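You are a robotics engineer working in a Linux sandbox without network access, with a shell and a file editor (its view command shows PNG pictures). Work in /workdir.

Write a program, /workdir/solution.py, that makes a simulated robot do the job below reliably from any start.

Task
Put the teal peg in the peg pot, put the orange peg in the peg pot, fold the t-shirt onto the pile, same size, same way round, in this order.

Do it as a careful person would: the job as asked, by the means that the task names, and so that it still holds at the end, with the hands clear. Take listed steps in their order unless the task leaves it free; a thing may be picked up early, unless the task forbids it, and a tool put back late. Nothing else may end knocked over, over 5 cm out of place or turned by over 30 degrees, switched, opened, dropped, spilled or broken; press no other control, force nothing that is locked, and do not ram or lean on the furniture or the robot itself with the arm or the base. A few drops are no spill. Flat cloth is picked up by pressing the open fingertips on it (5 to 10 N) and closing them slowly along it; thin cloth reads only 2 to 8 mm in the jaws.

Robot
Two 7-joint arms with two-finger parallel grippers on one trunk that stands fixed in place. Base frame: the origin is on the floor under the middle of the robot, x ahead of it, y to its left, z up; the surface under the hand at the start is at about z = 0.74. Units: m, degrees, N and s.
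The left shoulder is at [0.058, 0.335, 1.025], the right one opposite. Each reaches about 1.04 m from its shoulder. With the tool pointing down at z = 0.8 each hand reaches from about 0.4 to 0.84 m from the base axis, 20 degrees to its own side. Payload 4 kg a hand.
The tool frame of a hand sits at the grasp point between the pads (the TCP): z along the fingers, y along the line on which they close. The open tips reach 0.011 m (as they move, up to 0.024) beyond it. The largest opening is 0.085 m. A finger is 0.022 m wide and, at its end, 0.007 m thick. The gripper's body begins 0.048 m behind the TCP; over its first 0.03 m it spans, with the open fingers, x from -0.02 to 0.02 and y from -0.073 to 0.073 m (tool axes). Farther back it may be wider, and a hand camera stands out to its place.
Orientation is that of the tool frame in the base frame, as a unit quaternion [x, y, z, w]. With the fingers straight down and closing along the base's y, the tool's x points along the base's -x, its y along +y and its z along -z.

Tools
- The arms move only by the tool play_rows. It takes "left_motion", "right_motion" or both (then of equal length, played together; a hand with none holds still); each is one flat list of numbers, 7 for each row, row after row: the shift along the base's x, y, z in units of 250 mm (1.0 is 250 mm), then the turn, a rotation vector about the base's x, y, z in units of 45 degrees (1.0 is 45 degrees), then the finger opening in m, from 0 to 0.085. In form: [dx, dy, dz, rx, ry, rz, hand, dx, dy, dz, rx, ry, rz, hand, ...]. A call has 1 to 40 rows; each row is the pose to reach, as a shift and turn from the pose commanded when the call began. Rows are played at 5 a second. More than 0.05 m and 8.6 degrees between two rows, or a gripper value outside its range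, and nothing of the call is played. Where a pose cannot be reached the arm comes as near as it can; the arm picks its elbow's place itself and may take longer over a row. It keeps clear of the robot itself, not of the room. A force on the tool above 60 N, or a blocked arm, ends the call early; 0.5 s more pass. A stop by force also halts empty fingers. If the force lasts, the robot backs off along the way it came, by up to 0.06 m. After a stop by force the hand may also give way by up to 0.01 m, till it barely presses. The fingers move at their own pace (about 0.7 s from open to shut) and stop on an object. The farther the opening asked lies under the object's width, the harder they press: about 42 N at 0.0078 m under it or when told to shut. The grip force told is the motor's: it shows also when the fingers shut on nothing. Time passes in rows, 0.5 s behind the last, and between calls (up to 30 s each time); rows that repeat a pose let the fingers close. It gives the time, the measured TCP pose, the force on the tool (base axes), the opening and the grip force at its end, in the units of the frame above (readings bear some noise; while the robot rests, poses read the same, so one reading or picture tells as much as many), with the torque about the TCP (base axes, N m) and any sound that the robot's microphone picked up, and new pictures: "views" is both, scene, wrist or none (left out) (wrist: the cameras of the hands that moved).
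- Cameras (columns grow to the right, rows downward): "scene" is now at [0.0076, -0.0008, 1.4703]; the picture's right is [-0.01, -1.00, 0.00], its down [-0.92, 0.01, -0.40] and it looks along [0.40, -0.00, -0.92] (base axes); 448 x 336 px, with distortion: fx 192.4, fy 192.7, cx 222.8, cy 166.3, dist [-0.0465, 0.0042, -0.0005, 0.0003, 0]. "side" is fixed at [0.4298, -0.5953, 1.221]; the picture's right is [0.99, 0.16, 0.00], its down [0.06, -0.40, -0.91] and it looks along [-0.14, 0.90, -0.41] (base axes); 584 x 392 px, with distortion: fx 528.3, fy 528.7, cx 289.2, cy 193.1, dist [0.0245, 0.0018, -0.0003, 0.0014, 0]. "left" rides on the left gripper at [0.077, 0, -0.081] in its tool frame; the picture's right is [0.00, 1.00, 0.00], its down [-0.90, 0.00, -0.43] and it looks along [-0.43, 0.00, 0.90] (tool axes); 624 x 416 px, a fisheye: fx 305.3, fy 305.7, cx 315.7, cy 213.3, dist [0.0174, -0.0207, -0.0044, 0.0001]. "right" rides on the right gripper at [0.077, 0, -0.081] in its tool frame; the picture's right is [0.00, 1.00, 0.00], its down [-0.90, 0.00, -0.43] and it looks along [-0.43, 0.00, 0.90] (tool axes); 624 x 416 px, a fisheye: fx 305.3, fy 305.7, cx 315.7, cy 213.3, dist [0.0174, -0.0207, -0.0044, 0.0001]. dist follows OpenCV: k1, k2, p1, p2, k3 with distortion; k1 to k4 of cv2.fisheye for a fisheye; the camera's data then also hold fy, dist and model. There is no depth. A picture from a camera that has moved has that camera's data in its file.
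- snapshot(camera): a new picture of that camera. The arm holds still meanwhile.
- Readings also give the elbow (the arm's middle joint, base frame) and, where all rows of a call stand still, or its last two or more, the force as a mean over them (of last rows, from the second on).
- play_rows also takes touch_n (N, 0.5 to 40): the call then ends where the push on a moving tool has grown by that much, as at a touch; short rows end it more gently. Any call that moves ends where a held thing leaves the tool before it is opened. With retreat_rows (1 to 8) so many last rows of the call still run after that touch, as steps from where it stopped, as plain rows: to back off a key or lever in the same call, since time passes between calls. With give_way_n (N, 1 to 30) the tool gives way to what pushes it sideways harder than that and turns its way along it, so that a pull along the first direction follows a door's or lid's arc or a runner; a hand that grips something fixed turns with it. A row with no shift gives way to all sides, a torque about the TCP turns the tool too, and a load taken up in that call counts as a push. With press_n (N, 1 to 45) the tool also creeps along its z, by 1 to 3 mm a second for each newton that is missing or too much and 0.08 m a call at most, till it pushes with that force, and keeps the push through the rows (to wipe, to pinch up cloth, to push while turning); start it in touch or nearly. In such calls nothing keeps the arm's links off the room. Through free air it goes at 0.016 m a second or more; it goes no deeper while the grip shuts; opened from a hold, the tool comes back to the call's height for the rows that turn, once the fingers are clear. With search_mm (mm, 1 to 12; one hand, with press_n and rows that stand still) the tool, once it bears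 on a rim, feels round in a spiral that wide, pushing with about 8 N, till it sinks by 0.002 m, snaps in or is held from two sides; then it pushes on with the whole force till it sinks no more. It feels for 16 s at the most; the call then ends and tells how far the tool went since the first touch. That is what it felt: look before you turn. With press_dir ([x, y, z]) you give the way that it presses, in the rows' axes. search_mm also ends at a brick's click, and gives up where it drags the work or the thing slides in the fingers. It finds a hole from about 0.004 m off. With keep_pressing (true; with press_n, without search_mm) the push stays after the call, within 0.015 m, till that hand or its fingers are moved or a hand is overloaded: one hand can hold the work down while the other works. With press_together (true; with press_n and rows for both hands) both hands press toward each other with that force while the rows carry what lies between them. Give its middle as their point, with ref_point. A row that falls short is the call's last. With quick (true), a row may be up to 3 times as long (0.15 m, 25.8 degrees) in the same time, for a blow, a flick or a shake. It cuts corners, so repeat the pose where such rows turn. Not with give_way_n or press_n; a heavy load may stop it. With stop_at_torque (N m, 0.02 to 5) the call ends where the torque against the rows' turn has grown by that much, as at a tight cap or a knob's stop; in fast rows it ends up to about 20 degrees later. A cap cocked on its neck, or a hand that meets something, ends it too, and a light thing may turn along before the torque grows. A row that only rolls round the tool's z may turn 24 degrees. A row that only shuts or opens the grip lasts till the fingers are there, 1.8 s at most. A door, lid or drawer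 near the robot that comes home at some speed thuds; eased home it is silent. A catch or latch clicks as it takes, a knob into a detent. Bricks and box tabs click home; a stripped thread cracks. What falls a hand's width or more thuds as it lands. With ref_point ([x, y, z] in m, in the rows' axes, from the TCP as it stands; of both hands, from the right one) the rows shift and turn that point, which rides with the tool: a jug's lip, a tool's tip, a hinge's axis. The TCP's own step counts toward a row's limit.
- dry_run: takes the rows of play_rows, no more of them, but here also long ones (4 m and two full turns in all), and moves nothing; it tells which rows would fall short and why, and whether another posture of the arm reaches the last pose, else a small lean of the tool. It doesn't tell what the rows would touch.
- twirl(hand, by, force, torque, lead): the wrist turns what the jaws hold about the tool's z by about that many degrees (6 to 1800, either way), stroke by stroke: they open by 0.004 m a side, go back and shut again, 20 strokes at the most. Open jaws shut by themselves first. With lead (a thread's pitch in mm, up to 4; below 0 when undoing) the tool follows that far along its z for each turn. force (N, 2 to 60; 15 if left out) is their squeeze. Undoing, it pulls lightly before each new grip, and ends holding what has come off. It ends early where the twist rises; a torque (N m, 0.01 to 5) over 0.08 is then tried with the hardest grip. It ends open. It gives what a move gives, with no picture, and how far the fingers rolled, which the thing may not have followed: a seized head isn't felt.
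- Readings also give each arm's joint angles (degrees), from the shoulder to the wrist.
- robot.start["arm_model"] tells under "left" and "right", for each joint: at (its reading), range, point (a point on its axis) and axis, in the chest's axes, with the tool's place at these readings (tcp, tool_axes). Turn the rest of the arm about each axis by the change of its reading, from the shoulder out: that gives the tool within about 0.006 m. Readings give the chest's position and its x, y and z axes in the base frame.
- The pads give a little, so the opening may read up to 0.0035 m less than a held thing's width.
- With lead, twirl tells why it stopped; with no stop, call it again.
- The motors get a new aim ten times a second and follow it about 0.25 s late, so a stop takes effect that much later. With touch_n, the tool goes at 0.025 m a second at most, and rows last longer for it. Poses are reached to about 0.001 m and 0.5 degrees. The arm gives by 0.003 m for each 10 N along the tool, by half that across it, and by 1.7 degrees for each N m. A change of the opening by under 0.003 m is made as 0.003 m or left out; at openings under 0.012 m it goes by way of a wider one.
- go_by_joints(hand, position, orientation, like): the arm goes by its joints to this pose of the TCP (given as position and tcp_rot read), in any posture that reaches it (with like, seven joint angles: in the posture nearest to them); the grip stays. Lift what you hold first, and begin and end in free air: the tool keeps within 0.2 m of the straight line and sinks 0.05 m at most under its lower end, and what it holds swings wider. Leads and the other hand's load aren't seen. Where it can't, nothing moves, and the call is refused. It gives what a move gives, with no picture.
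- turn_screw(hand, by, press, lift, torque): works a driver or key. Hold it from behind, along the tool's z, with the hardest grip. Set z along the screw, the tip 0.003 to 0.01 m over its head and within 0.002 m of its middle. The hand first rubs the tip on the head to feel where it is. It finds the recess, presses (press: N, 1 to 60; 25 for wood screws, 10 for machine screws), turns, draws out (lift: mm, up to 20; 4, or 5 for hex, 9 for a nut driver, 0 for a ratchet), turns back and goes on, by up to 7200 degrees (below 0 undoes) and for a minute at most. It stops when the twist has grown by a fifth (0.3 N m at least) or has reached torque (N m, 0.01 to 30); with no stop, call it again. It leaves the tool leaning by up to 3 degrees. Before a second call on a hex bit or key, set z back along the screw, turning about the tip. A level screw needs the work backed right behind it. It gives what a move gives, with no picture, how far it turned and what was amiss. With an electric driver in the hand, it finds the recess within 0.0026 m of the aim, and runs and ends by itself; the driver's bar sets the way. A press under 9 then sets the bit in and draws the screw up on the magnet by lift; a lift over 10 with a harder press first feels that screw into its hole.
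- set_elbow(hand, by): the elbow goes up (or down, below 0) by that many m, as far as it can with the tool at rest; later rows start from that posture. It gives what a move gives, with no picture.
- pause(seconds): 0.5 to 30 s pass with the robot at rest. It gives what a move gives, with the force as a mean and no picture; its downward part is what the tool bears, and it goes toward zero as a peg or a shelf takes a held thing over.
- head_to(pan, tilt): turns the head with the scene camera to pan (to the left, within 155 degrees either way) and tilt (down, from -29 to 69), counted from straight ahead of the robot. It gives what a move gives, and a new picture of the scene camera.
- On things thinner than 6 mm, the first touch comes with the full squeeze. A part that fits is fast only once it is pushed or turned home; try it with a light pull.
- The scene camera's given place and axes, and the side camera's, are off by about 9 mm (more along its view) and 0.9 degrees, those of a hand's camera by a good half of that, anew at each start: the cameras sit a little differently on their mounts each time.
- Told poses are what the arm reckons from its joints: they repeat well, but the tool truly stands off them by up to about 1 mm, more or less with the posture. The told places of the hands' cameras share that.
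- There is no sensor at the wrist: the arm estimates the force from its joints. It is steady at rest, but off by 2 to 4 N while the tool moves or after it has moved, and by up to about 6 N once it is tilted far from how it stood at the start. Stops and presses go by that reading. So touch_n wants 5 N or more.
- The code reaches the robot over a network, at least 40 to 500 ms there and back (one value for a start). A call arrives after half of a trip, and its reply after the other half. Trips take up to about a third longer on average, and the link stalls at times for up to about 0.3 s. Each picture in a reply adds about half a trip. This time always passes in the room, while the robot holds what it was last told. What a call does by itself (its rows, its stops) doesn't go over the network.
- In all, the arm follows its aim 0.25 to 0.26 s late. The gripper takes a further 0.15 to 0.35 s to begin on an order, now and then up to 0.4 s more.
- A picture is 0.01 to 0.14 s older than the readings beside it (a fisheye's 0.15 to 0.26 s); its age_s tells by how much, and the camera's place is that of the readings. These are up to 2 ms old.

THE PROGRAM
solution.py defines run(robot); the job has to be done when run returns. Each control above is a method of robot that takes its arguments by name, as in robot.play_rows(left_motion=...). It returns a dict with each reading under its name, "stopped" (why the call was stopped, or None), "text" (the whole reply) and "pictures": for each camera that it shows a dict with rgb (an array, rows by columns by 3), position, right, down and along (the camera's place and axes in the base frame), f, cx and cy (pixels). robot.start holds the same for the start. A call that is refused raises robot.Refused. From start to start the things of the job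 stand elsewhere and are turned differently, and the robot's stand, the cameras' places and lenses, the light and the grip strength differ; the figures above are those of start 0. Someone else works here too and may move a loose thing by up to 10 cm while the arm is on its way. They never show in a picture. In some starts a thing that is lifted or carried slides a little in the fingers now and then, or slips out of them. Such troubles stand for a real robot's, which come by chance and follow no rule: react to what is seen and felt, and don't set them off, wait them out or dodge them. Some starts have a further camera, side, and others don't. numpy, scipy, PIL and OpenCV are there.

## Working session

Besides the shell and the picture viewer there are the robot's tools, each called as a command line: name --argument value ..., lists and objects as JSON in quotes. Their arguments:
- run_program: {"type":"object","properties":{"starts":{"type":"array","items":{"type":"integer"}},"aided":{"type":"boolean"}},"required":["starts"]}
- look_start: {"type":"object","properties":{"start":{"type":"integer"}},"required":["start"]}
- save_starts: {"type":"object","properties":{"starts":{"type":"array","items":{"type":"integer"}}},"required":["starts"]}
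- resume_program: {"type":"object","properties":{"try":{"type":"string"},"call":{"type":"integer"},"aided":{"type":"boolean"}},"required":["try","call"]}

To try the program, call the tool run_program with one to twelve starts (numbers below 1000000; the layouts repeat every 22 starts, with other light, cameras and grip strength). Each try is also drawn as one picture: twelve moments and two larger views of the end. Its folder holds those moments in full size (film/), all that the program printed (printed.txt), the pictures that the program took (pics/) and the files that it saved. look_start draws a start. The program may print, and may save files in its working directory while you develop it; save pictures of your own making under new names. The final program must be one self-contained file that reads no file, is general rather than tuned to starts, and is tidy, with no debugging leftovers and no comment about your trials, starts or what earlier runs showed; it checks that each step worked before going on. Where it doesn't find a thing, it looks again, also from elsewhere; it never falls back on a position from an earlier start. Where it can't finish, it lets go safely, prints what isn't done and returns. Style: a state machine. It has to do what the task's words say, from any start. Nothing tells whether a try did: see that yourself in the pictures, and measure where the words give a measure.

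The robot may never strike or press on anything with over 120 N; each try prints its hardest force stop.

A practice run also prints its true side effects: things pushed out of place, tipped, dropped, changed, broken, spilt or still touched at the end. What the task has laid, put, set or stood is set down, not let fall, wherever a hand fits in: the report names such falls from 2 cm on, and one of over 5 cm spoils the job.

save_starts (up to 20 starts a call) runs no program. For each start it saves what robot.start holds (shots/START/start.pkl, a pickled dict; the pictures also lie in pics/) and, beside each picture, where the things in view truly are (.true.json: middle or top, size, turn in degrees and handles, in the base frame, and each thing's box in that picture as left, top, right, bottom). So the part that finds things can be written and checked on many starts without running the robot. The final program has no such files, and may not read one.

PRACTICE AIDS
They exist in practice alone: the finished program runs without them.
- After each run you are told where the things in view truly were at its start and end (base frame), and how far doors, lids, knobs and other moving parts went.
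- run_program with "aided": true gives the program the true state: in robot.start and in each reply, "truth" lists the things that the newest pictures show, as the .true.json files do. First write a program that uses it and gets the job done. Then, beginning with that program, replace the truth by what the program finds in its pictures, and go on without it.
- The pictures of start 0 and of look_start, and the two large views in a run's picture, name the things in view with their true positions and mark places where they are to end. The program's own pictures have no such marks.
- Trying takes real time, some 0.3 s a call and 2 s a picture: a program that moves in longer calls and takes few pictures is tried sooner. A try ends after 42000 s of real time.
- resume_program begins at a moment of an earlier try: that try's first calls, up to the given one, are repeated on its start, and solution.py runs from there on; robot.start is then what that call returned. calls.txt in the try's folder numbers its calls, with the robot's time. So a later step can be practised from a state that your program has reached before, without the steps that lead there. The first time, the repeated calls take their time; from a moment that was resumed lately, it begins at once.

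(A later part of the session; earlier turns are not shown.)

run_program --starts '[92,93,94,95,96,97,98,99,100,101,103,104]' --aided true

```text
start 92: the program ran to its end; ended at 330 s after 109 calls; force stops 0; side effects: none; picture: runs/012_start92/film.png
truly, at the start (base frame, m): teal peg middle [0.415, 0.171, 0.753], turned 37.0 degrees; peg pot top [0.614, 0.183, 0.75], turned -89.0 degrees; orange peg middle [0.512, 0.181, 0.754], turned -95.0 degrees; yellow t-shirt middle [0.531, -0.216, 0.775], its own corners (two of the hem, then the upper outer ends) [[0.485, -0.207, 0.743], [0.522, -0.226, 0.741], [0.552, -0.299, 0.741], [0.543, -0.112, 0.741]], the middle of its top edge [0.586, -0.219, 0.746], 20% lying open; peg mat middle [0.549, 0.182, 0.743], turned -89.0 degrees; peg pot middle [0.614, 0.183, 0.766], turned -89.0 degrees
truly, at the end (base frame, m): teal peg middle [0.616, 0.205, 0.758], turned 0.0 degrees; peg pot top [0.614, 0.183, 0.75], turned -89.0 degrees; orange peg middle [0.617, 0.163, 0.758], turned -180.0 degrees; yellow t-shirt middle [0.519, -0.489, 0.792], its own corners (two of the hem, then the upper outer ends) [[0.564, -0.332, 0.756], [0.586, -0.345, 0.756], [0.563, -0.583, 0.8], [0.491, -0.515, 0.8]], the middle of its top edge [0.587, -0.544, 0.793], 34% lying open; folded blue t-shirt middle [0.5, -0.55, 0.78], turned -72.0 degrees; folded green t-shirt middle [0.509, -0.54, 0.759], turned -74.0 degrees; clothes board middle [0.503, -0.544, 0.744], turned -73.0 degrees
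on pile [-0.06081878 -0.12456899] [0.18241699 0.20207369] 0.22862040901711547 0.19046350920015692 0.04083437998807151

start 93: the program ran to its end; ended at 306 s after 106 calls; force stops 0; side effects: none; picture: runs/012_start93/film.png
truly, at the start (base frame, m): teal peg middle [0.309, 0.285, 0.748], turned -93.0 degrees; peg pot top [0.547, 0.261, 0.75], turned -101.0 degrees; orange peg middle [0.424, 0.214, 0.754], turned -83.0 degrees; yellow t-shirt middle [0.495, 0.035, 0.775], its own corners (two of the hem, then the upper outer ends) [[0.451, 0.047, 0.743], [0.486, 0.026, 0.741], [0.511, -0.049, 0.741], [0.515, 0.138, 0.741]], the middle of its top edge [0.55, 0.029, 0.746], 20% lying open; peg pot middle [0.547, 0.261, 0.766], turned -101.0 degrees; peg mat middle [0.483, 0.273, 0.743], turned -101.0 degrees
truly, at the end (base frame, m): teal peg middle [0.547, 0.301, 0.758], turned 173.0 degrees; peg pot top [0.547, 0.261, 0.75], turned -101.0 degrees; orange peg middle [0.545, 0.244, 0.758], turned -11.0 degrees; yellow t-shirt middle [0.502, -0.349, 0.806], its own corners (two of the hem, then the upper outer ends) [[0.556, -0.295, 0.792], [0.499, -0.222, 0.757], [0.548, -0.405, 0.801], [0.538, -0.318, 0.792]], the middle of its top edge [0.605, -0.361, 0.792], 27% lying open; folded blue t-shirt middle [0.512, -0.376, 0.78], turned -75.0 degrees; folded green t-shirt middle [0.522, -0.363, 0.759], turned -78.0 degrees; clothes board middle [0.516, -0.37, 0.744], turned -77.0 degrees; peg mat middle [0.483, 0.273, 0.743], turned -101.0 degrees; peg pot middle [0.547, 0.261, 0.766], turned -101.0 degrees
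on pile [-0.09964064 -0.0991952 ] [0.1113228  0.13562432] 0.22878072424141271 0.19017206581091944 0.03454715372266108

start 94: the program ran to its end; ended at 350 s after 112 calls; force stops 0; side effects: none; picture: runs/012_start94/film.png
truly, at the start (base frame, m): teal peg middle [0.403, 0.175, 0.754], turned 16.0 degrees; peg pot top [0.51, 0.222, 0.75], turned -96.0 degrees; orange peg middle [0.261, 0.206, 0.748], turned 77.0 degrees; yellow t-shirt middle [0.442, -0.054, 0.775], its own corners (two of the hem, then the upper outer ends) [[0.398, -0.04, 0.743], [0.433, -0.063, 0.741], [0.454, -0.138, 0.741], [0.466, 0.048, 0.741]], the middle of its top edge [0.497, -0.062, 0.746], 21% lying open; peg pot middle [0.51, 0.222, 0.766], turned -96.0 degrees; peg mat middle [0.445, 0.228, 0.743], turned -96.0 degrees
truly, at the end (base frame, m): teal peg middle [0.514, 0.242, 0.758], turned -6.0 degrees; peg pot top [0.51, 0.222, 0.75], turned -96.0 degrees; orange peg middle [0.51, 0.201, 0.758], turned -6.0 degrees; yellow t-shirt middle [0.504, -0.452, 0.798], its own corners (two of the hem, then the upper outer ends) [[0.551, -0.339, 0.756], [0.573, -0.362, 0.756], [0.545, -0.488, 0.798], [0.558, -0.409, 0.804]], the middle of its top edge [0.583, -0.494, 0.792], 29% lying open; folded blue t-shirt middle [0.507, -0.496, 0.78], turned -111.0 degrees; folded green t-shirt middle [0.517, -0.493, 0.759], turned -114.0 degrees; clothes board middle [0.514, -0.494, 0.744], turned -112.0 degrees; peg mat middle [0.445, 0.228, 0.743], turned -96.0 degrees
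on pile [-0.13717758 -0.08542243] [0.09092641 0.17423813] 0.22931751296137817 0.1901160536476895 0.03479319114532089

start 95: the program ran to its end; ended at 290 s after 107 calls; force stops 0; side effects: none; picture: runs/012_start95/film.png
truly, at the start (base frame, m): teal peg middle [0.393, 0.145, 0.752], turned 154.0 degrees; peg pot top [0.599, 0.168, 0.75], turned -86.0 degrees; orange peg middle [0.467, 0.083, 0.754], turned -76.0 degrees; yellow t-shirt middle [0.451, -0.126, 0.775], its own corners (two of the hem, then the upper outer ends) [[0.405, -0.124, 0.743], [0.445, -0.137, 0.741], [0.485, -0.204, 0.741], [0.449, -0.021, 0.741]], the middle of its top edge [0.506, -0.12, 0.746], 20% lying open; peg mat middle [0.534, 0.164, 0.743], turned -86.0 degrees; peg pot middle [0.599, 0.168, 0.766], turned -86.0 degrees
truly, at the end (base frame, m): teal peg middle [0.606, 0.187, 0.758], turned -174.0 degrees; peg pot top [0.605, 0.167, 0.75], turned -84.0 degrees; orange peg middle [0.606, 0.147, 0.758], turned 4.0 degrees; yellow t-shirt middle [0.538, -0.558, 0.811], its own corners (two of the hem, then the upper outer ends) [[0.606, -0.553, 0.792], [0.578, -0.606, 0.793], [0.497, -0.638, 0.807], [0.559, -0.594, 0.82]], the middle of its top edge [0.598, -0.566, 0.792], 22% lying open; folded blue t-shirt middle [0.544, -0.567, 0.78], turned -116.0 degrees; folded green t-shirt middle [0.553, -0.563, 0.759], turned -118.0 degrees; clothes board middle [0.551, -0.565, 0.744], turned -117.0 degrees
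on pile [-0.10614151 -0.09095022] [0.08104753 0.1142108 ] 0.22805569299969175 0.1891801573009389 0.032465852154728025

start 96: the program ran to its end; ended at 307 s after 108 calls; force stops 0; side effects: none; picture: runs/012_start96/film.png
truly, at the start (base frame, m): teal peg middle [0.381, 0.177, 0.754], turned -6.0 degrees; peg pot top [0.544, 0.236, 0.75], turned -80.0 degrees; orange peg middle [0.443, 0.219, 0.754], turned -86.0 degrees; yellow t-shirt middle [0.416, -0.095, 0.775], its own corners (two of the hem, then the upper outer ends) [[0.372, -0.106, 0.743], [0.413, -0.108, 0.741], [0.471, -0.16, 0.741], [0.383, 0.004, 0.741]], the middle of its top edge [0.467, -0.074, 0.746], 21% lying open; peg pot middle [0.544, 0.236, 0.766], turned -80.0 degrees; peg mat middle [0.48, 0.225, 0.743], turned -80.0 degrees
truly, at the end (base frame, m): teal peg middle [0.549, 0.254, 0.758], turned 10.0 degrees; peg pot top [0.55, 0.236, 0.75], turned -80.0 degrees; orange peg middle [0.553, 0.213, 0.758], turned -172.0 degrees; yellow t-shirt middle [0.553, -0.471, 0.796], its own corners (two of the hem, then the upper outer ends) [[0.594, -0.371, 0.757], [0.615, -0.383, 0.751], [0.552, -0.571, 0.791], [0.557, -0.484, 0.8]], the middle of its top edge [0.657, -0.536, 0.792], 34% lying open; folded blue t-shirt middle [0.552, -0.519, 0.78], turned -104.0 degrees; folded green t-shirt middle [0.561, -0.519, 0.759], turned -107.0 degrees; clothes board middle [0.558, -0.516, 0.744], turned -106.0 degrees
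on pile [-0.12127285 -0.08577267] [0.11742051 0.17804295] 0.22870856793846606 0.1905041104360754 0.03998289069661917

start 97: the program ran to its end; ended at 26 s after 8 calls; force stops 0; side effects: none; picture: runs/012_start97/film.png
truly, at the start (base frame, m): teal peg middle [0.589, 0.119, 0.754], turned -25.0 degrees; peg pot top [0.718, 0.106, 0.75], turned -87.0 degrees; orange peg middle [0.456, 0.129, 0.748], turned -166.0 degrees; yellow t-shirt middle [0.685, -0.176, 0.775], its own corners (two of the hem, then the upper outer ends) [[0.64, -0.189, 0.743], [0.682, -0.189, 0.741], [0.742, -0.239, 0.741], [0.648, -0.078, 0.741]], the middle of its top edge [0.735, -0.153, 0.746], 21% lying open
truly, at the end (base frame, m): teal peg middle [0.589, 0.119, 0.754], turned -25.0 degrees; peg pot top [0.718, 0.106, 0.75], turned -87.0 degrees; orange peg middle [0.456, 0.129, 0.748], turned -166.0 degrees; yellow t-shirt middle [0.685, -0.176, 0.775], its own corners (two of the hem, then the upper outer ends) [[0.64, -0.189, 0.743], [0.682, -0.189, 0.741], [0.742, -0.239, 0.741], [0.648, -0.078, 0.741]], the middle of its top edge [0.735, -0.153, 0.746], 21% lying open; folded blue t-shirt middle [0.651, -0.544, 0.78], turned -82.0 degrees; folded green t-shirt middle [0.663, -0.533, 0.759], turned -84.0 degrees; clothes board middle [0.656, -0.539, 0.744], turned -83.0 degrees
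Stuck: the pile can't be found

start 98: the program ran to its end; ended at 294 s after 108 calls; force stops 0; side effects: none; picture: runs/012_start98/film.png
truly, at the start (base frame, m): teal peg middle [0.47, 0.166, 0.748], turned -97.0 degrees; peg pot top [0.722, 0.18, 0.75], turned -93.0 degrees; orange peg middle [0.6, 0.158, 0.754], turned -3.0 degrees; yellow t-shirt middle [0.631, -0.176, 0.775], its own corners (two of the hem, then the upper outer ends) [[0.589, -0.194, 0.743], [0.63, -0.189, 0.741], [0.695, -0.233, 0.741], [0.584, -0.083, 0.741]], the middle of its top edge [0.679, -0.148, 0.746], 21% lying open; peg mat middle [0.658, 0.184, 0.743], turned -93.0 degrees; peg pot middle [0.722, 0.18, 0.766], turned -93.0 degrees; folded blue t-shirt middle [0.592, -0.532, 0.78], turned -63.0 degrees; folded green t-shirt middle [0.599, -0.528, 0.759], turned -66.0 degrees; clothes board middle [0.595, -0.526, 0.744], turned -64.0 degrees
truly, at the end (base frame, m): teal peg middle [0.727, 0.199, 0.758], turned 176.0 degrees; peg pot top [0.723, 0.18, 0.75], turned -93.0 degrees; orange peg middle [0.723, 0.161, 0.758], turned -4.0 degrees; yellow t-shirt middle [0.586, -0.548, 0.81], its own corners (two of the hem, then the upper outer ends) [[0.661, -0.541, 0.8], [0.67, -0.553, 0.797], [0.609, -0.561, 0.816], [0.514, -0.48, 0.805]], the middle of its top edge [0.661, -0.494, 0.807], 25% lying open; folded blue t-shirt middle [0.592, -0.532, 0.78], turned -63.0 degrees; folded green t-shirt middle [0.599, -0.528, 0.759], turned -66.0 degrees; clothes board middle [0.595, -0.526, 0.744], turned -64.0 degrees
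on pile [-0.10887931 -0.10675192] [0.11487965 0.11027321] 0.22655008160033874 0.18990950692995728 0.03576276832602965

start 99: the program ran to its end; ended at 315 s after 110 calls; force stops 0; side effects: none; picture: runs/012_start99/film.png
truly, at the start (base frame, m): teal peg middle [0.318, -0.009, 0.748], turned 2.0 degrees; peg pot top [0.572, 0.084, 0.75], turned -110.0 degrees; orange peg middle [0.447, 0.032, 0.752], turned -118.0 degrees; yellow t-shirt middle [0.503, -0.225, 0.775], its own corners (two of the hem, then the upper outer ends) [[0.458, -0.238, 0.743], [0.5, -0.238, 0.741], [0.559, -0.289, 0.741], [0.467, -0.127, 0.741]], the middle of its top edge [0.553, -0.203, 0.746], 21% lying open; peg mat middle [0.511, 0.106, 0.743], turned -110.0 degrees; peg pot middle [0.572, 0.084, 0.766], turned -110.0 degrees
truly, at the end (base frame, m): teal peg middle [0.58, 0.102, 0.758], turned -21.0 degrees; peg pot top [0.572, 0.084, 0.75], turned -110.0 degrees; orange peg middle [0.567, 0.063, 0.758], turned 159.0 degrees; yellow t-shirt middle [0.502, -0.662, 0.807], its own corners (two of the hem, then the upper outer ends) [[0.577, -0.698, 0.807], [0.569, -0.711, 0.799], [0.479, -0.71, 0.805], [0.514, -0.634, 0.801]], the middle of its top edge [0.601, -0.684, 0.805], 24% lying open; folded blue t-shirt middle [0.517, -0.669, 0.78], turned -114.0 degrees; folded green t-shirt middle [0.526, -0.664, 0.759], turned -117.0 degrees; clothes board middle [0.523, -0.667, 0.744], turned -116.0 degrees
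on pile [-0.12221418 -0.09471114] [0.10571881 0.10676859] 0.22853831774371017 0.1905352279593731 0.03573690231026802

start 100: the program ran to its end; ended at 310 s after 114 calls; force stops 0; side effects: none; picture: runs/012_start100/film.png
truly, at the start (base frame, m): teal peg middle [0.521, 0.165, 0.751], turned 37.0 degrees; peg pot top [0.741, 0.161, 0.75], turned -107.0 degrees; orange peg middle [0.608, 0.12, 0.753], turned 81.0 degrees; yellow t-shirt middle [0.653, -0.033, 0.775], its own corners (two of the hem, then the upper outer ends) [[0.607, -0.036, 0.743], [0.648, -0.045, 0.741], [0.695, -0.108, 0.741], [0.639, 0.07, 0.741]], the middle of its top edge [0.707, -0.022, 0.746], 21% lying open; peg mat middle [0.679, 0.18, 0.743], turned -107.0 degrees; peg pot middle [0.741, 0.161, 0.766], turned -107.0 degrees
truly, at the end (base frame, m): teal peg middle [0.748, 0.181, 0.758], turned -15.0 degrees; peg pot top [0.741, 0.161, 0.75], turned -107.0 degrees; orange peg middle [0.741, 0.14, 0.758], turned -17.0 degrees; yellow t-shirt middle [0.745, -0.471, 0.8], its own corners (two of the hem, then the upper outer ends) [[0.745, -0.393, 0.761], [0.722, -0.35, 0.748], [0.771, -0.487, 0.802], [0.789, -0.416, 0.777]], the middle of its top edge [0.808, -0.509, 0.792], 24% lying open
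on pile [-0.12880622 -0.08468503] [0.06610497 0.17216897] 0.22947216595982992 0.1907300447954678 0.028443258387037554

start 101: the program ran to its end; ended at 321 s after 106 calls; force stops 0; side effects: none; picture: runs/012_start101/film.png
truly, at the start (base frame, m): teal peg middle [0.409, 0.132, 0.748], turned -31.0 degrees; peg pot top [0.687, 0.137, 0.75], turned -113.0 degrees; orange peg middle [0.559, 0.107, 0.754], turned 95.0 degrees; yellow t-shirt middle [0.539, -0.116, 0.775], its own corners (two of the hem, then the upper outer ends) [[0.496, -0.132, 0.743], [0.537, -0.129, 0.741], [0.6, -0.176, 0.741], [0.496, -0.021, 0.741]], the middle of its top edge [0.588, -0.09, 0.746], 21% lying open; peg mat middle [0.627, 0.162, 0.743], turned -113.0 degrees; peg pot middle [0.687, 0.137, 0.766], turned -113.0 degrees
truly, at the end (base frame, m): teal peg middle [0.696, 0.153, 0.758], turned -23.0 degrees; peg pot top [0.687, 0.137, 0.75], turned -113.0 degrees; orange peg middle [0.682, 0.118, 0.758], turned 156.0 degrees; yellow t-shirt middle [0.562, -0.489, 0.81], its own corners (two of the hem, then the upper outer ends) [[0.653, -0.432, 0.793], [0.62, -0.489, 0.798], [0.58, -0.571, 0.809], [0.536, -0.439, 0.802]], the middle of its top edge [0.654, -0.475, 0.817], 24% lying open; folded blue t-shirt middle [0.558, -0.483, 0.78], turned -80.0 degrees; folded green t-shirt middle [0.569, -0.471, 0.759], turned -83.0 degrees; clothes board middle [0.562, -0.477, 0.744], turned -82.0 degrees
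on pile [-0.10026858 -0.10578818] [0.11836757 0.09981362] 0.22798931013341678 0.19093841563663447 0.03607728007093165

start 103: the program ran to its end; ended at 304 s after 108 calls; force stops 0; side effects: none; picture: runs/012_start103/film.png
truly, at the start (base frame, m): teal peg middle [0.536, -0.003, 0.752], turned 127.0 degrees; peg pot top [0.654, 0.086, 0.75], turned -100.0 degrees; orange peg middle [0.557, 0.093, 0.754], turned -91.0 degrees; yellow t-shirt middle [0.609, -0.232, 0.775], its own corners (two of the hem, then the upper outer ends) [[0.566, -0.248, 0.743], [0.607, -0.245, 0.741], [0.67, -0.292, 0.741], [0.566, -0.137, 0.741]], the middle of its top edge [0.658, -0.206, 0.746], 21% lying open; peg mat middle [0.594, 0.096, 0.743], turned -85.0 degrees; peg pot middle [0.654, 0.086, 0.766], turned -100.0 degrees
truly, at the end (base frame, m): teal peg middle [0.658, 0.105, 0.758], turned 169.0 degrees; peg pot top [0.654, 0.086, 0.75], turned -100.0 degrees; orange peg middle [0.65, 0.065, 0.758], turned 168.0 degrees; yellow t-shirt middle [0.627, -0.546, 0.798], its own corners (two of the hem, then the upper outer ends) [[0.659, -0.408, 0.758], [0.691, -0.422, 0.771], [0.673, -0.607, 0.792], [0.592, -0.523, 0.795]], the middle of its top edge [0.692, -0.554, 0.801], 32% lying open; folded blue t-shirt middle [0.623, -0.58, 0.78], turned -62.0 degrees; folded green t-shirt middle [0.629, -0.576, 0.759], turned -64.0 degrees; clothes board middle [0.625, -0.574, 0.744], turned -63.0 degrees
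on pile [-0.07734517 -0.1138386 ] [0.1476261  0.15607039] 0.228524608402211 0.1915256196251186 0.036778799346361774

start 104: the program ran to its end; ended at 328 s after 109 calls; force stops 0; side effects: none; picture: runs/012_start104/film.png
truly, at the start (base frame, m): teal peg middle [0.513, 0.11, 0.754], turned -179.0 degrees; peg pot top [0.682, 0.12, 0.75], turned -79.0 degrees; orange peg middle [0.508, 0.267, 0.748], turned 13.0 degrees; yellow t-shirt middle [0.506, -0.068, 0.775], its own corners (two of the hem, then the upper outer ends) [[0.46, -0.058, 0.743], [0.497, -0.078, 0.741], [0.526, -0.151, 0.741], [0.52, 0.036, 0.741]], the middle of its top edge [0.561, -0.072, 0.746], 20% lying open; peg pot middle [0.682, 0.12, 0.766], turned -79.0 degrees; peg mat middle [0.629, 0.141, 0.743], turned -86.0 degrees; folded blue t-shirt middle [0.601, -0.503, 0.78], turned -88.0 degrees
truly, at the end (base frame, m): teal peg middle [0.68, 0.141, 0.758], turned -170.0 degrees; peg pot top [0.682, 0.12, 0.75], turned -79.0 degrees; orange peg middle [0.687, 0.103, 0.758], turned 12.0 degrees; yellow t-shirt middle [0.584, -0.478, 0.807], its own corners (two of the hem, then the upper outer ends) [[0.623, -0.439, 0.797], [0.638, -0.381, 0.756], [0.591, -0.519, 0.791], [0.594, -0.43, 0.802]], the middle of its top edge [0.655, -0.563, 0.792], 22% lying open; folded blue t-shirt middle [0.601, -0.503, 0.78], turned -88.0 degrees; folded green t-shirt middle [0.611, -0.499, 0.759], turned -91.0 degrees; clothes board middle [0.606, -0.498, 0.744], turned -90.0 degrees
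on pile [-0.10892624 -0.09840173] [0.08767367 0.14359505] 0.22898801202439614 0.1905226079982676 0.028604284281447064
```

```bash
cd /workdir && ls && ls dev src runs | head -150 && wc -l src/*.py && cat dev/var.py
```

```text
dev
old
pics
runs
shots
solution.py
src
start0
tmp
dev:
allpics.py
base.py
build.sh
dbg.py
e1.py
e2.py
e3.py
exp.py
fake.py
fake2.py
fakeres.py
fin.py
folds.py
foot.py
kin.py
lib.py
looks.py
mont.py
pins.py
sides.py
v1.py
v2.py
v3.py
var.py
vw.py

runs:
002_start1
004_start2
005_start2
005_start4
005_start6
005_start7
006_start0
006_start13
006_start19
006_start2
006_start24
006_start28
006_start29
006_start30
006_start6
006_start7
006_start8
006_start9
007_start44
007_start45
007_start46
007_start47
007_start48
007_start49
007_start53
007_start55
007_start56
007_start62
007_start63
007_start65
008_start66
008_start67
008_start68
008_start69
008_start70
008_start71
008_start72
008_start73
008_start74
008_start75
008_start76
008_start77
009_start78
009_start79
009_start81
009_start82
009_start83
009_start84
009_start85
009_start86
009_start88
009_start89
009_start90
009_start91
010_start79
011_start91
012_start100
012_start101
012_start103
012_start104
012_start92
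012_start93
012_start94
012_start95
012_start96
012_start97
012_start98
012_start99

src:
00_head.py
10_motion.py
20_vision.py
30_things.py
40_scene.py
50_handling.py
60_job.py
   17 src/00_head.py
  253 src/10_motion.py
  205 src/20_vision.py
  147 src/30_things.py
  166 src/40_scene.py
  161 src/50_handling.py
  282 src/60_job.py
 1231 total
SNAP = True
RESUME = {}
def _s(l, r=None): return dict(sl=l, sr=r or l)
_c1 = dict(end_lean=1.0, cuff_sweep=0.015); _c2 = dict(cuff_bite=0.03, cuff_open=0.045); _c3 = dict(drop2=0.032)
VAR = {92: dict(**_s(.155), late=True), 93: dict(**_s(.13), **_c1), 94: dict(**_s(.115), **_c2, late=True), 95: dict(**_s(.08), **_c3),
       96: dict(**_s(.155), **_c1, **_c2, half_lat=0.068), 97: dict(**_s(.13), late=True, half_sweep=0.0), 98: dict(**_s(.06, .16), **_c1, late=True),
       99: dict(**_s(.06, .14), **_c2), 100: dict(**_s(.10), **_c3, **_c1, late=True), 101: dict(**_s(.175), **_c2, **_c3, half_arc=0.85),
       103: dict(**_s(.13), scoop_bite=0.02, half_arc=0.55, late=True), 104: dict(**_s(.14), scoop_lean=18, half_bite=0.028, half_open=0.03)}
```

```bash
cd /workdir && cat src/00_head.py src/10_motion.py src/20_vision.py
```

```text
"""Puts the teal and the orange peg into the peg pot, then folds the t-shirt onto the pile.

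The job is a state machine (see Job). Each state looks, acts, checks what came of it and
names the state to go on with. Lengths are in m and angles in degrees, in the base frame.
"""
import math
from collections import Counter
from dataclasses import dataclass, replace

import cv2
import numpy as np
from scipy import ndimage, stats
from scipy.spatial.transform import Rotation as Rot


class Stuck(Exception):
    """The job can't go on; the text tells why."""


# ---------------------------------------------------------------- motion

HANDS = ("left", "right")
SIDE = {"left": 1.0, "right": -1.0}
OTHER = {"left": "right", "right": "left"}
UPPER_ARM, FOREARM, HAND_LENGTH = 0.4207, 0.3144, 0.3095
WRIST_REACH, WRIST_ROLL = 0.712, 135
FINGER_WIDTH, FINGER_THICKNESS = 0.022, 0.007
OPEN = 0.085
UP = np.array([0.0, 0.0, 1.0])
UPRIGHT = np.zeros(2)


def unit(degrees):
    return np.array([math.cos(math.radians(degrees)), math.sin(math.radians(degrees))])


def heading(v):
    return math.degrees(math.atan2(v[1], v[0]))


def wrap(angle, period=360.0):
    return (angle + period / 2) % period - period / 2


def at(xy, z):
    return np.array([xy[0], xy[1], z], float)


def both(make):
    return {hand: make(hand) for hand in HANDS}


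def tip_reach(opening):
    """How far the fingertips stand out beyond the TCP; the fingers swing on links."""
    return math.sqrt(0.0575 ** 2 - (opening / 2 - 0.0055) ** 2) - 0.033


TIPS = UP * tip_reach(0.0)


@dataclass(frozen=True, eq=False)
class Pose:
    """A tool pose. The fingers point down, then lean by |lean| degrees toward `lean`.

    yaw turns the tool about the vertical: the camera sits toward yaw + 180 degrees
    and the jaws close along yaw + 90 degrees. It is not wrapped, as the wrist isn't endless.
    """
    pos: np.ndarray
    yaw: float
    lean: np.ndarray
    grip: float

    @classmethod
    def bringing(cls, carried, point, yaw, lean, grip):
        """The pose that brings `carried`, a point of the tool frame, to `point`."""
        pose = cls(np.array(point, float), yaw, np.array(lean, float), grip)
        return pose.moved(-pose.rot.apply(carried))

    @property
    def rot(self):
        tilt = Rot.from_rotvec([self.lean[1], -self.lean[0], 0.0], degrees=True)
        return tilt * Rot.from_euler("z", self.yaw, degrees=True) * Rot.from_quat([0, 1, 0, 0])

    @property
    def fingers(self):
        return self.rot.apply(UP)

    @property
    def tips(self):
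        return self.pos + self.rot.apply(TIPS)

    def but(self, **changes):
        return replace(self, **changes)

    def moved(self, shift):
        return replace(self, pos=self.pos + shift)

    def toward(self, other, t):
        return Pose(self.pos + (other.pos - self.pos) * t, self.yaw + (other.yaw - self.yaw) * t,
                    self.lean + (other.lean - self.lean) * t, self.grip + (other.grip - self.grip) * t)


class Arms:
    """Moves the hands through poses and keeps track of what they were told."""

    REST = np.array([0.35, 0.52, 1.06])
    REST_JOINTS = [-32.0, 6.0, 0.0, 98.0, 0.0, 76.0, 0.0]

    def __init__(self, robot):
        self.robot = robot
        self.reading = robot.start
        chest = np.array(robot.start["chest position"])
        self.shoulder = both(lambda hand: chest + robot.start["arm_model"][hand]["point"][1])
        self.pose = both(lambda hand: self.resting(hand).but(
            yaw=self.easy_yaw(hand, self.reading[hand + "_position"]) - SIDE[hand] * self.joints(hand)[6]))
        self.pose = both(self.measured)

    def joints(self, hand):
        return self.reading[hand + "_joint angles"]

    def width(self, hand):
        return self.reading[hand + "_gripper_width"]

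    def push(self, hand):
        """How hard the hand bears down."""
        return self.reading[hand + "_wrist_force"][2]

    def measured(self, hand):
        rot = Rot.from_quat(self.reading[hand + "_tcp_rot"])
        fingers = rot.apply(UP)
        lean = unit(heading(fingers)) * math.degrees(math.acos(np.clip(-fingers[2], -1, 1)))
        upright = Rot.from_rotvec([-lean[1], lean[0], 0.0], degrees=True) * rot
        told = self.pose[hand]
        yaw = told.yaw + wrap(heading(upright.apply([-1, 0, 0])) - told.yaw)
        return Pose(np.array(self.reading[hand + "_position"]), yaw, lean, told.grip)

    def nearest(self, point):
        return min(HANDS, key=lambda hand: np.linalg.norm(point[:2] - self.shoulder[hand][:2]))

    def bearing(self, hand, point):
        return heading(np.asarray(point)[:2] - self.shoulder[hand][:2])

    def easy_yaw(self, hand, point):
        """The yaw that has the wrist in the middle of its roll."""
        return 180 + self.bearing(hand, point)

    def yaw_closing(self, hand, point, closing, like=None):
        """A yaw within the wrist's roll whose jaws close along that heading, as near to `like` as can be."""
        easy = self.easy_yaw(hand, point)
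        nearest = easy + wrap(closing - 90 - easy, 180)
        yaws = [yaw for yaw in (nearest, nearest - 180, nearest + 180) if abs(yaw - easy) <= WRIST_ROLL]
        return min(yaws, key=lambda yaw: abs(yaw - (easy if like is None else like)))

    def reaches(self, hand, pose):
        """Whether the wrist is within the arm's span and need not bend past its stop."""
        wrist = pose.pos - HAND_LENGTH * pose.fingers - self.shoulder[hand]
        span = np.linalg.norm(wrist)
        if not 0.28 < span <= WRIST_REACH:
            return False
        crook = math.acos((FOREARM ** 2 + span ** 2 - UPPER_ARM ** 2) / (2 * FOREARM * span))
        slope = math.asin(wrist[2] / span) - crook
        forearm = at(unit(heading(wrist)) * math.cos(slope), math.sin(slope))
        return forearm @ pose.fingers > math.cos(math.radians(100))

    def reaching(self, hand, point, yaw, grip, lean=UPRIGHT, carried=TIPS):
        """The pose with the fingertips at point, leaning along the arm as far as the reach asks."""
        out, easy = unit(self.bearing(hand, point)), self.easy_yaw(hand, point)
        yaw = np.clip(yaw, easy - WRIST_ROLL, easy + WRIST_ROLL)
        for extra in sorted(range(-30, 80, 2), key=abs):
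            pose = Pose.bringing(carried, point, yaw, lean + out * extra, grip)
            if self.reaches(hand, pose):
                return pose
        raise Stuck(f"the {hand} hand can't reach {np.round(point, 2)}")

    def raised(self, height, poses):
        """These poses, that much higher."""
        return {hand: self.reaching(hand, pose.tips + UP * height, pose.yaw, pose.grip, pose.lean)
                for hand, pose in poses.items()}

    def rising(self, hands, level):
        """The way straight up from where these hands are, toward that level."""
        return {hand: self.raised(np.clip(level - self.pose[hand].pos[2], 0, 0.12), {hand: self.pose[hand]})[hand]
                for hand in hands}

    def standing(self, hand, point, yaw, opening, lean=UPRIGHT):
        """The pose with both open fingertips on the level of point.

        It leans across the jaws only, and turns from yaw where the reach asks for more than that.
        """
        slack = self.easy_yaw(hand, point) - yaw
        for turn in range(0, WRIST_ROLL + 1, 5):
            turned = yaw + np.clip(slack, -turn, turn)
            for tilt in sorted(range(-46 - turn // 4, 35, 2), key=lambda tilt: abs(tilt - lean @ unit(turned))):
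                corner = UP * FINGER_WIDTH / 2 * abs(math.sin(math.radians(tilt)))
                pose = Pose.bringing(UP * tip_reach(opening), point + corner, turned, unit(turned) * tilt, opening)
                if self.reaches(hand, pose):
                    return pose
        raise Stuck(f"the {hand} hand can't reach {np.round(point, 2)}")

    def resting(self, hand):
        pos = self.REST * [1, SIDE[hand], 1]
        return Pose(pos, self.easy_yaw(hand, pos), UPRIGHT, OPEN)

    def rest(self, *hands):
        """Draws hands up and aside, and brings their arms into the posture with the elbow up."""
        for hand in hands:
            if self.wound_up(hand) and self.pose[hand].pos[2] > 0.95:
                self.unwind(hand)
        self.move(self.rising(hands, 1.0), {hand: self.resting(hand) for hand in hands})
        for hand in hands:
            if self.wound_up(hand):
                self.unwind(hand)

    def make_way_for(self, hand):
        if np.linalg.norm(self.pose[OTHER[hand]].pos - self.resting(OTHER[hand]).pos) > 0.02:
            self.rest(OTHER[hand])

    def wound_up(self, hand):
        """Whether the upper arm or the wrist has rolled far from its middle."""
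        return abs(self.joints(hand)[2]) > 45 or abs(self.joints(hand)[6]) > 125

    def unwind(self, hand):
        pose = self.resting(hand)
        try:
            self.reading = self.robot.go_by_joints(hand=hand, position=pose.pos.tolist(),
                                                   orientation=pose.rot.as_quat().tolist(), like=self.REST_JOINTS)
        except self.robot.Refused:
            return
        self.pose[hand] = pose.but(grip=self.pose[hand].grip)
        self.pose[hand] = self.measured(hand)

    def move(self, *stations, step=0.045, views=None, **options):
        """Goes through stations ({hand: Pose}, optionally with "step") and tells whether it got to the last."""
        hands = [hand for hand in HANDS if any(hand in station for station in stations)]
        now = {hand: self.pose[hand] for hand in hands}
        path = []
        for station in stations:
            goal = {hand: station.get(hand, now[hand]) for hand in hands}
            count = max(self.rows_between(now[hand], goal[hand], station.get("step", step)) for hand in hands)
            path += [{hand: now[hand].toward(goal[hand], k / count) for hand in hands} for k in range(1, count + 1)]
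            now = goal
        for first in range(0, len(path), 40):
            if views and first + 40 >= len(path):
                options["views"] = views
            if not self.play(path[first:first + 40], dict(options)):
                return False
        return True

    @staticmethod
    def rows_between(a, b, step):
        turn = math.hypot(np.linalg.norm(b.lean - a.lean), b.yaw - a.yaw) + np.linalg.norm(b.lean - a.lean) * 0.4
        return max(1, math.ceil(np.linalg.norm(b.pos - a.pos) / step), math.ceil(turn / 8.2))

    def play(self, path, options):
        for hand in path[0]:
            origin, rows = self.pose[hand], []
            back = origin.rot.inv()
            for station in path:
                pose = station[hand]
                rows += [*((pose.pos - origin.pos) / 0.25), *((pose.rot * back).as_rotvec(degrees=True) / 45),
                         min(max(pose.grip, 0.0), OPEN)]
            options[hand + "_motion"] = [round(float(value), 6) for value in rows]
        self.reading = self.robot.play_rows(**options)
        self.pose.update(path[-1])
        arrived = not self.reading["stopped"] and "out of reach" not in self.reading["text"] and all(
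            np.linalg.norm(pose.pos - self.reading[hand + "_position"]) < 0.015 for hand, pose in path[-1].items())
        if not arrived:
            for hand in path[-1]:
                self.pose[hand] = self.measured(hand)
        return arrived


# ---------------------------------------------------------------- pictures

TABLE = 0.74
WOOD_TINT = np.array([0.14, -0.26])

# Colours by log(red / green) and log(blue / green), both counted from the table's wood.
COLOURS = {
    "wood": lambda r, b: (abs(r) < 0.075) & (abs(b) < 0.09),
    "yellow": lambda r, b: (b < -0.24) & (r > -0.2) & (r < 0.06 - 0.2 * b),
    "orange": lambda r, b: (b < -0.14) & (r > 0.08 - 0.25 * b) & (r < 0.32 - 0.6 * b),
    "red": lambda r, b: (r > 0.3) & (b > 0.1),
    "teal": lambda r, b: (r < -0.5) & (b > 0.12) & (b < 0.2 - 0.25 * r),
    "blue": lambda r, b: (r < -0.3) & (b > 0.42) & (r > -0.9),
    "slate": lambda r, b: (abs(r + 0.27) < 0.08) & (abs(b - 0.36) < 0.07),
}


@dataclass(frozen=True, eq=False)
class Frame:
    """Level axes: `ahead` points along the angle and `left` a quarter turn further."""
    origin: np.ndarray
    angle: float

    @property
    def ahead(self):
        return unit(self.angle)

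    @property
    def left(self):
        return unit(self.angle + 90)

    def point(self, ahead, left):
        return self.origin + np.multiply.outer(ahead, self.ahead) + np.multiply.outer(left, self.left)

    def local(self, points):
        return (np.asarray(points) - self.origin) @ np.array([self.ahead, self.left]).T


@dataclass(frozen=True, eq=False)
class Box:
    """A level rectangle, whose length lies along its frame."""
    frame: Frame
    length: float
    width: float

    @property
    def centre(self):
        return self.frame.origin

    def distance(self, points):
        """How far points lie outside it; below zero for those inside."""
        beyond = abs(self.frame.local(points)) - [self.length / 2, self.width / 2]
        return np.linalg.norm(np.maximum(beyond, 0), axis=-1) + np.minimum(beyond.max(axis=-1), 0)


class Outline:
    """The closed border of a patch in the base frame, as evenly spaced points."""
    SPACING = 0.001

    def __init__(self, points, hidden):
        ring = np.vstack([points, points[:1]])
        way = np.concatenate([[0], np.cumsum(np.linalg.norm(np.diff(ring, axis=0), axis=1))])
        steps = np.linspace(0, way[-1], max(8, int(way[-1] / self.SPACING)), endpoint=False)
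        self.points = np.stack([np.interp(steps, way, ring[:, k]) for k in (0, 1)], -1)
        self.hidden = np.interp(steps, way[:-1], hidden) > 0.5
        self.polygon = self.points.astype(np.float32)
        moments = cv2.moments(self.polygon * 1000)
        self.area = moments["m00"] / 1e6
        self.centre = np.array([moments["m10"], moments["m01"]]) / max(moments["m00"], 1e-9) / 1000

    def holds(self, point):
        return cv2.pointPolygonTest(self.polygon, (float(point[0]), float(point[1])), False) > 0

    def box(self, angle):
        """The box around it that lies along angle."""
        frame = Frame(self.centre, angle)
        local = frame.local(self.points)
        low, high = local.min(axis=0), local.max(axis=0)
        return Box(Frame(frame.point(*(low + high) / 2), angle), *(high - low))

    def tightest_box(self):
        angle = cv2.minAreaRect(self.polygon)[2]
        return max(self.box(angle), self.box(angle + 90), key=lambda box: box.length)

    def long_axis(self):
        moments = cv2.moments(cv2.convexHull(self.polygon * 1000))
        return math.degrees(math.atan2(2 * moments["mu11"], moments["mu20"] - moments["mu02"])) / 2


class Photo:
    """A picture and its camera.

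    offset corrects the camera's place, in the picture's axes. From the row that
    shows the point `fingertips` downward, a hand's picture counts as hidden.
    """

    def __init__(self, picture, offset=np.zeros(3), fingertips=None):
        self.data = picture
        self.axes = np.array([picture["right"], picture["down"], picture["along"]], float)
        self.position = np.array(picture["position"]) + offset @ self.axes
        self.rgb = cv2.GaussianBlur(picture["rgb"].astype(np.float32), (0, 0), 0.7)
        logs = np.log(self.rgb + 4)
        tint = logs[..., [0, 2]] - logs[..., [1]]
        wood = WOOD_TINT
        for spread in (0.14, 0.08, 0.05):
            near = (np.linalg.norm(tint - wood, axis=-1) < spread) & (self.rgb[..., 1] > 70)
            if near.sum() > 500:
                wood = np.median(tint[near], axis=0)
        self.tint = np.moveaxis(tint - wood, -1, 0)
        self.lit = self.rgb.max(axis=-1) > 40
        rows, columns = np.indices(self.lit.shape)
        self.clear = np.ones_like(self.lit)
        if fingertips is not None:
            self.clear = ((np.hypot(columns - picture["cx"], rows - picture["cy"]) < 1.03 * picture["f"])
                          & (rows < self.project(fingertips)[1] - 5))

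    def project(self, points):
        """The pixels at which points of the base frame show."""
        x, y, z = np.moveaxis((np.asarray(points, float) - self.position) @ self.axes.T, -1, 0)
        k = self.data["dist"]
        if self.data["model"] == "fisheye":
            radius = np.hypot(x, y) + 1e-12
            angle = np.minimum(np.arctan2(radius, z), 1.5)
            scale = angle * np.polyval([*k[::-1], 1], angle ** 2) / radius
            u, v = x * scale, y * scale
        else:
            x, y = x / np.maximum(z, 1e-3), y / np.maximum(z, 1e-3)
            square = np.minimum(x * x + y * y, 4.0)
            scale = np.polyval([k[4], k[1], k[0], 1], square)
            u = x * scale + 2 * k[2] * x * y + k[3] * (square + 2 * x * x)
            v = y * scale + 2 * k[3] * x * y + k[2] * (square + 2 * y * y)
        return np.stack([self.data["f"] * u + self.data["cx"], self.data["fy"] * v + self.data["cy"]], -1)

    def ground(self, pixels, height):
        """Where the lines of sight through pixels meet the level plane at that height."""
        data = self.data
        lens = np.array([[data["f"], 0, data["cx"]], [0, data["fy"], data["cy"]], [0, 0, 1]], float)
        undistort = cv2.fisheye.undistortPoints if data["model"] == "fisheye" else cv2.undistortPoints
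        flat = undistort(np.asarray(pixels, float).reshape(-1, 1, 2), lens, np.array(data["dist"], float))[:, 0]
        rays = np.column_stack([np.clip(flat, -10, 10), np.ones(len(flat))]) @ self.axes
        return self.position[:2] + rays[:, :2] * ((height - self.position[2]) / np.minimum(rays[:, 2:], -0.2))

    def mask(self, *colours):
        return self.lit & np.any([COLOURS[colour](*self.tint) for colour in colours], axis=0)

    def outlines(self, colour, height, join=3, trim=1):
        """The patches of a colour, laid on the level plane at that height; the largest first."""
        mask = cv2.morphologyEx((self.mask(colour) & self.clear).astype(np.uint8), cv2.MORPH_CLOSE, disc(join))
        mask = cv2.morphologyEx(mask, cv2.MORPH_OPEN, disc(trim))
        return trace(mask, self.clear, lambda pixels: self.ground(pixels, height))

    def sample(self, layer, points):
        pixels = self.project(points).astype(np.float32)
        return cv2.remap(layer.astype(np.float32), pixels[..., 0], pixels[..., 1], cv2.INTER_LINEAR) > 0.5


def trace(mask, clear, to_ground):
    """The outlines of a mask's patches; where they border on what isn't clear, they are hidden."""
    blind = cv2.dilate((~clear).astype(np.uint8), disc(5), borderType=cv2.BORDER_CONSTANT, borderValue=1)
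    fine = cv2.resize(mask.astype(np.uint8) * 255, None, fx=3, fy=3, interpolation=cv2.INTER_LINEAR) > 100
    found = []
    for border in cv2.findContours(fine.astype(np.uint8), cv2.RETR_EXTERNAL, cv2.CHAIN_APPROX_NONE)[0]:
        if len(border) >= 16:
            columns, rows = border[:, 0].T
            cells = ndimage.gaussian_filter1d((border[:, 0] - 1) / 3, 2, axis=0, mode="wrap")
            found.append(Outline(to_ground(cells), blind[rows // 3, columns // 3]))
    return sorted(found, key=lambda outline: -outline.area)


def disc(size):
    return cv2.getStructuringElement(cv2.MORPH_ELLIPSE, (size, size))


def mount_offset(picture, pose, opening):
    """How far a hand's camera sits from its told place, judged by the fingertips that it shows.

    Also gives how clearly the faintest edge of the fingertips stands out from what lies behind.
    """
    photo = Photo(picture)
    tip, front = tip_reach(opening), FINGER_WIDTH / 2
    edges = []
    for side in (1, -1):
        inner, outer = side * opening / 2, side * (opening / 2 + FINGER_THICKNESS)
        corners = np.array([[front, outer, tip - 0.008], [front, outer, tip], [front, inner, tip],
                            [-front, inner, tip], [-front, inner, tip - 0.015]])[::side]
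        edges += [np.linspace(a, b, 8)[1:-1] for a, b in zip(corners, corners[1:])]
    points = pose.pos + pose.rot.apply(np.concatenate(edges)).reshape(len(edges), -1, 3)
    along = np.diff(photo.project(points[:, [0, -1]]), axis=1)
    outward = along[..., ::-1] * [-1, 1] / np.linalg.norm(along, axis=-1, keepdims=True)
    light = np.log(photo.rgb[..., 0] + 30)

    def contrast(offsets, gap):
        pixels = photo.project(points - (offsets @ photo.axes)[..., None, None, :])
        outside, inside = (ndimage.map_coordinates(light, np.moveaxis((pixels + s * outward)[..., ::-1], -1, 0),
                                                   order=1, mode="nearest") for s in (gap, -gap))
        return np.clip(outside - inside, -0.4, 0.6).mean(axis=-1)

    best = np.zeros(3)
    for span, count, gap in ((0.016, 33, 3.0), (0.002, 11, 2.0), (0.0006, 7, 1.2)):
        steps = np.linspace(-span, span, count)
        offsets = best + np.stack(np.meshgrid(steps, steps, steps), -1).reshape(-1, 3)
        best = offsets[contrast(offsets, gap).mean(axis=-1).argmax()]
    return best, contrast(best, 3.0).min()
```

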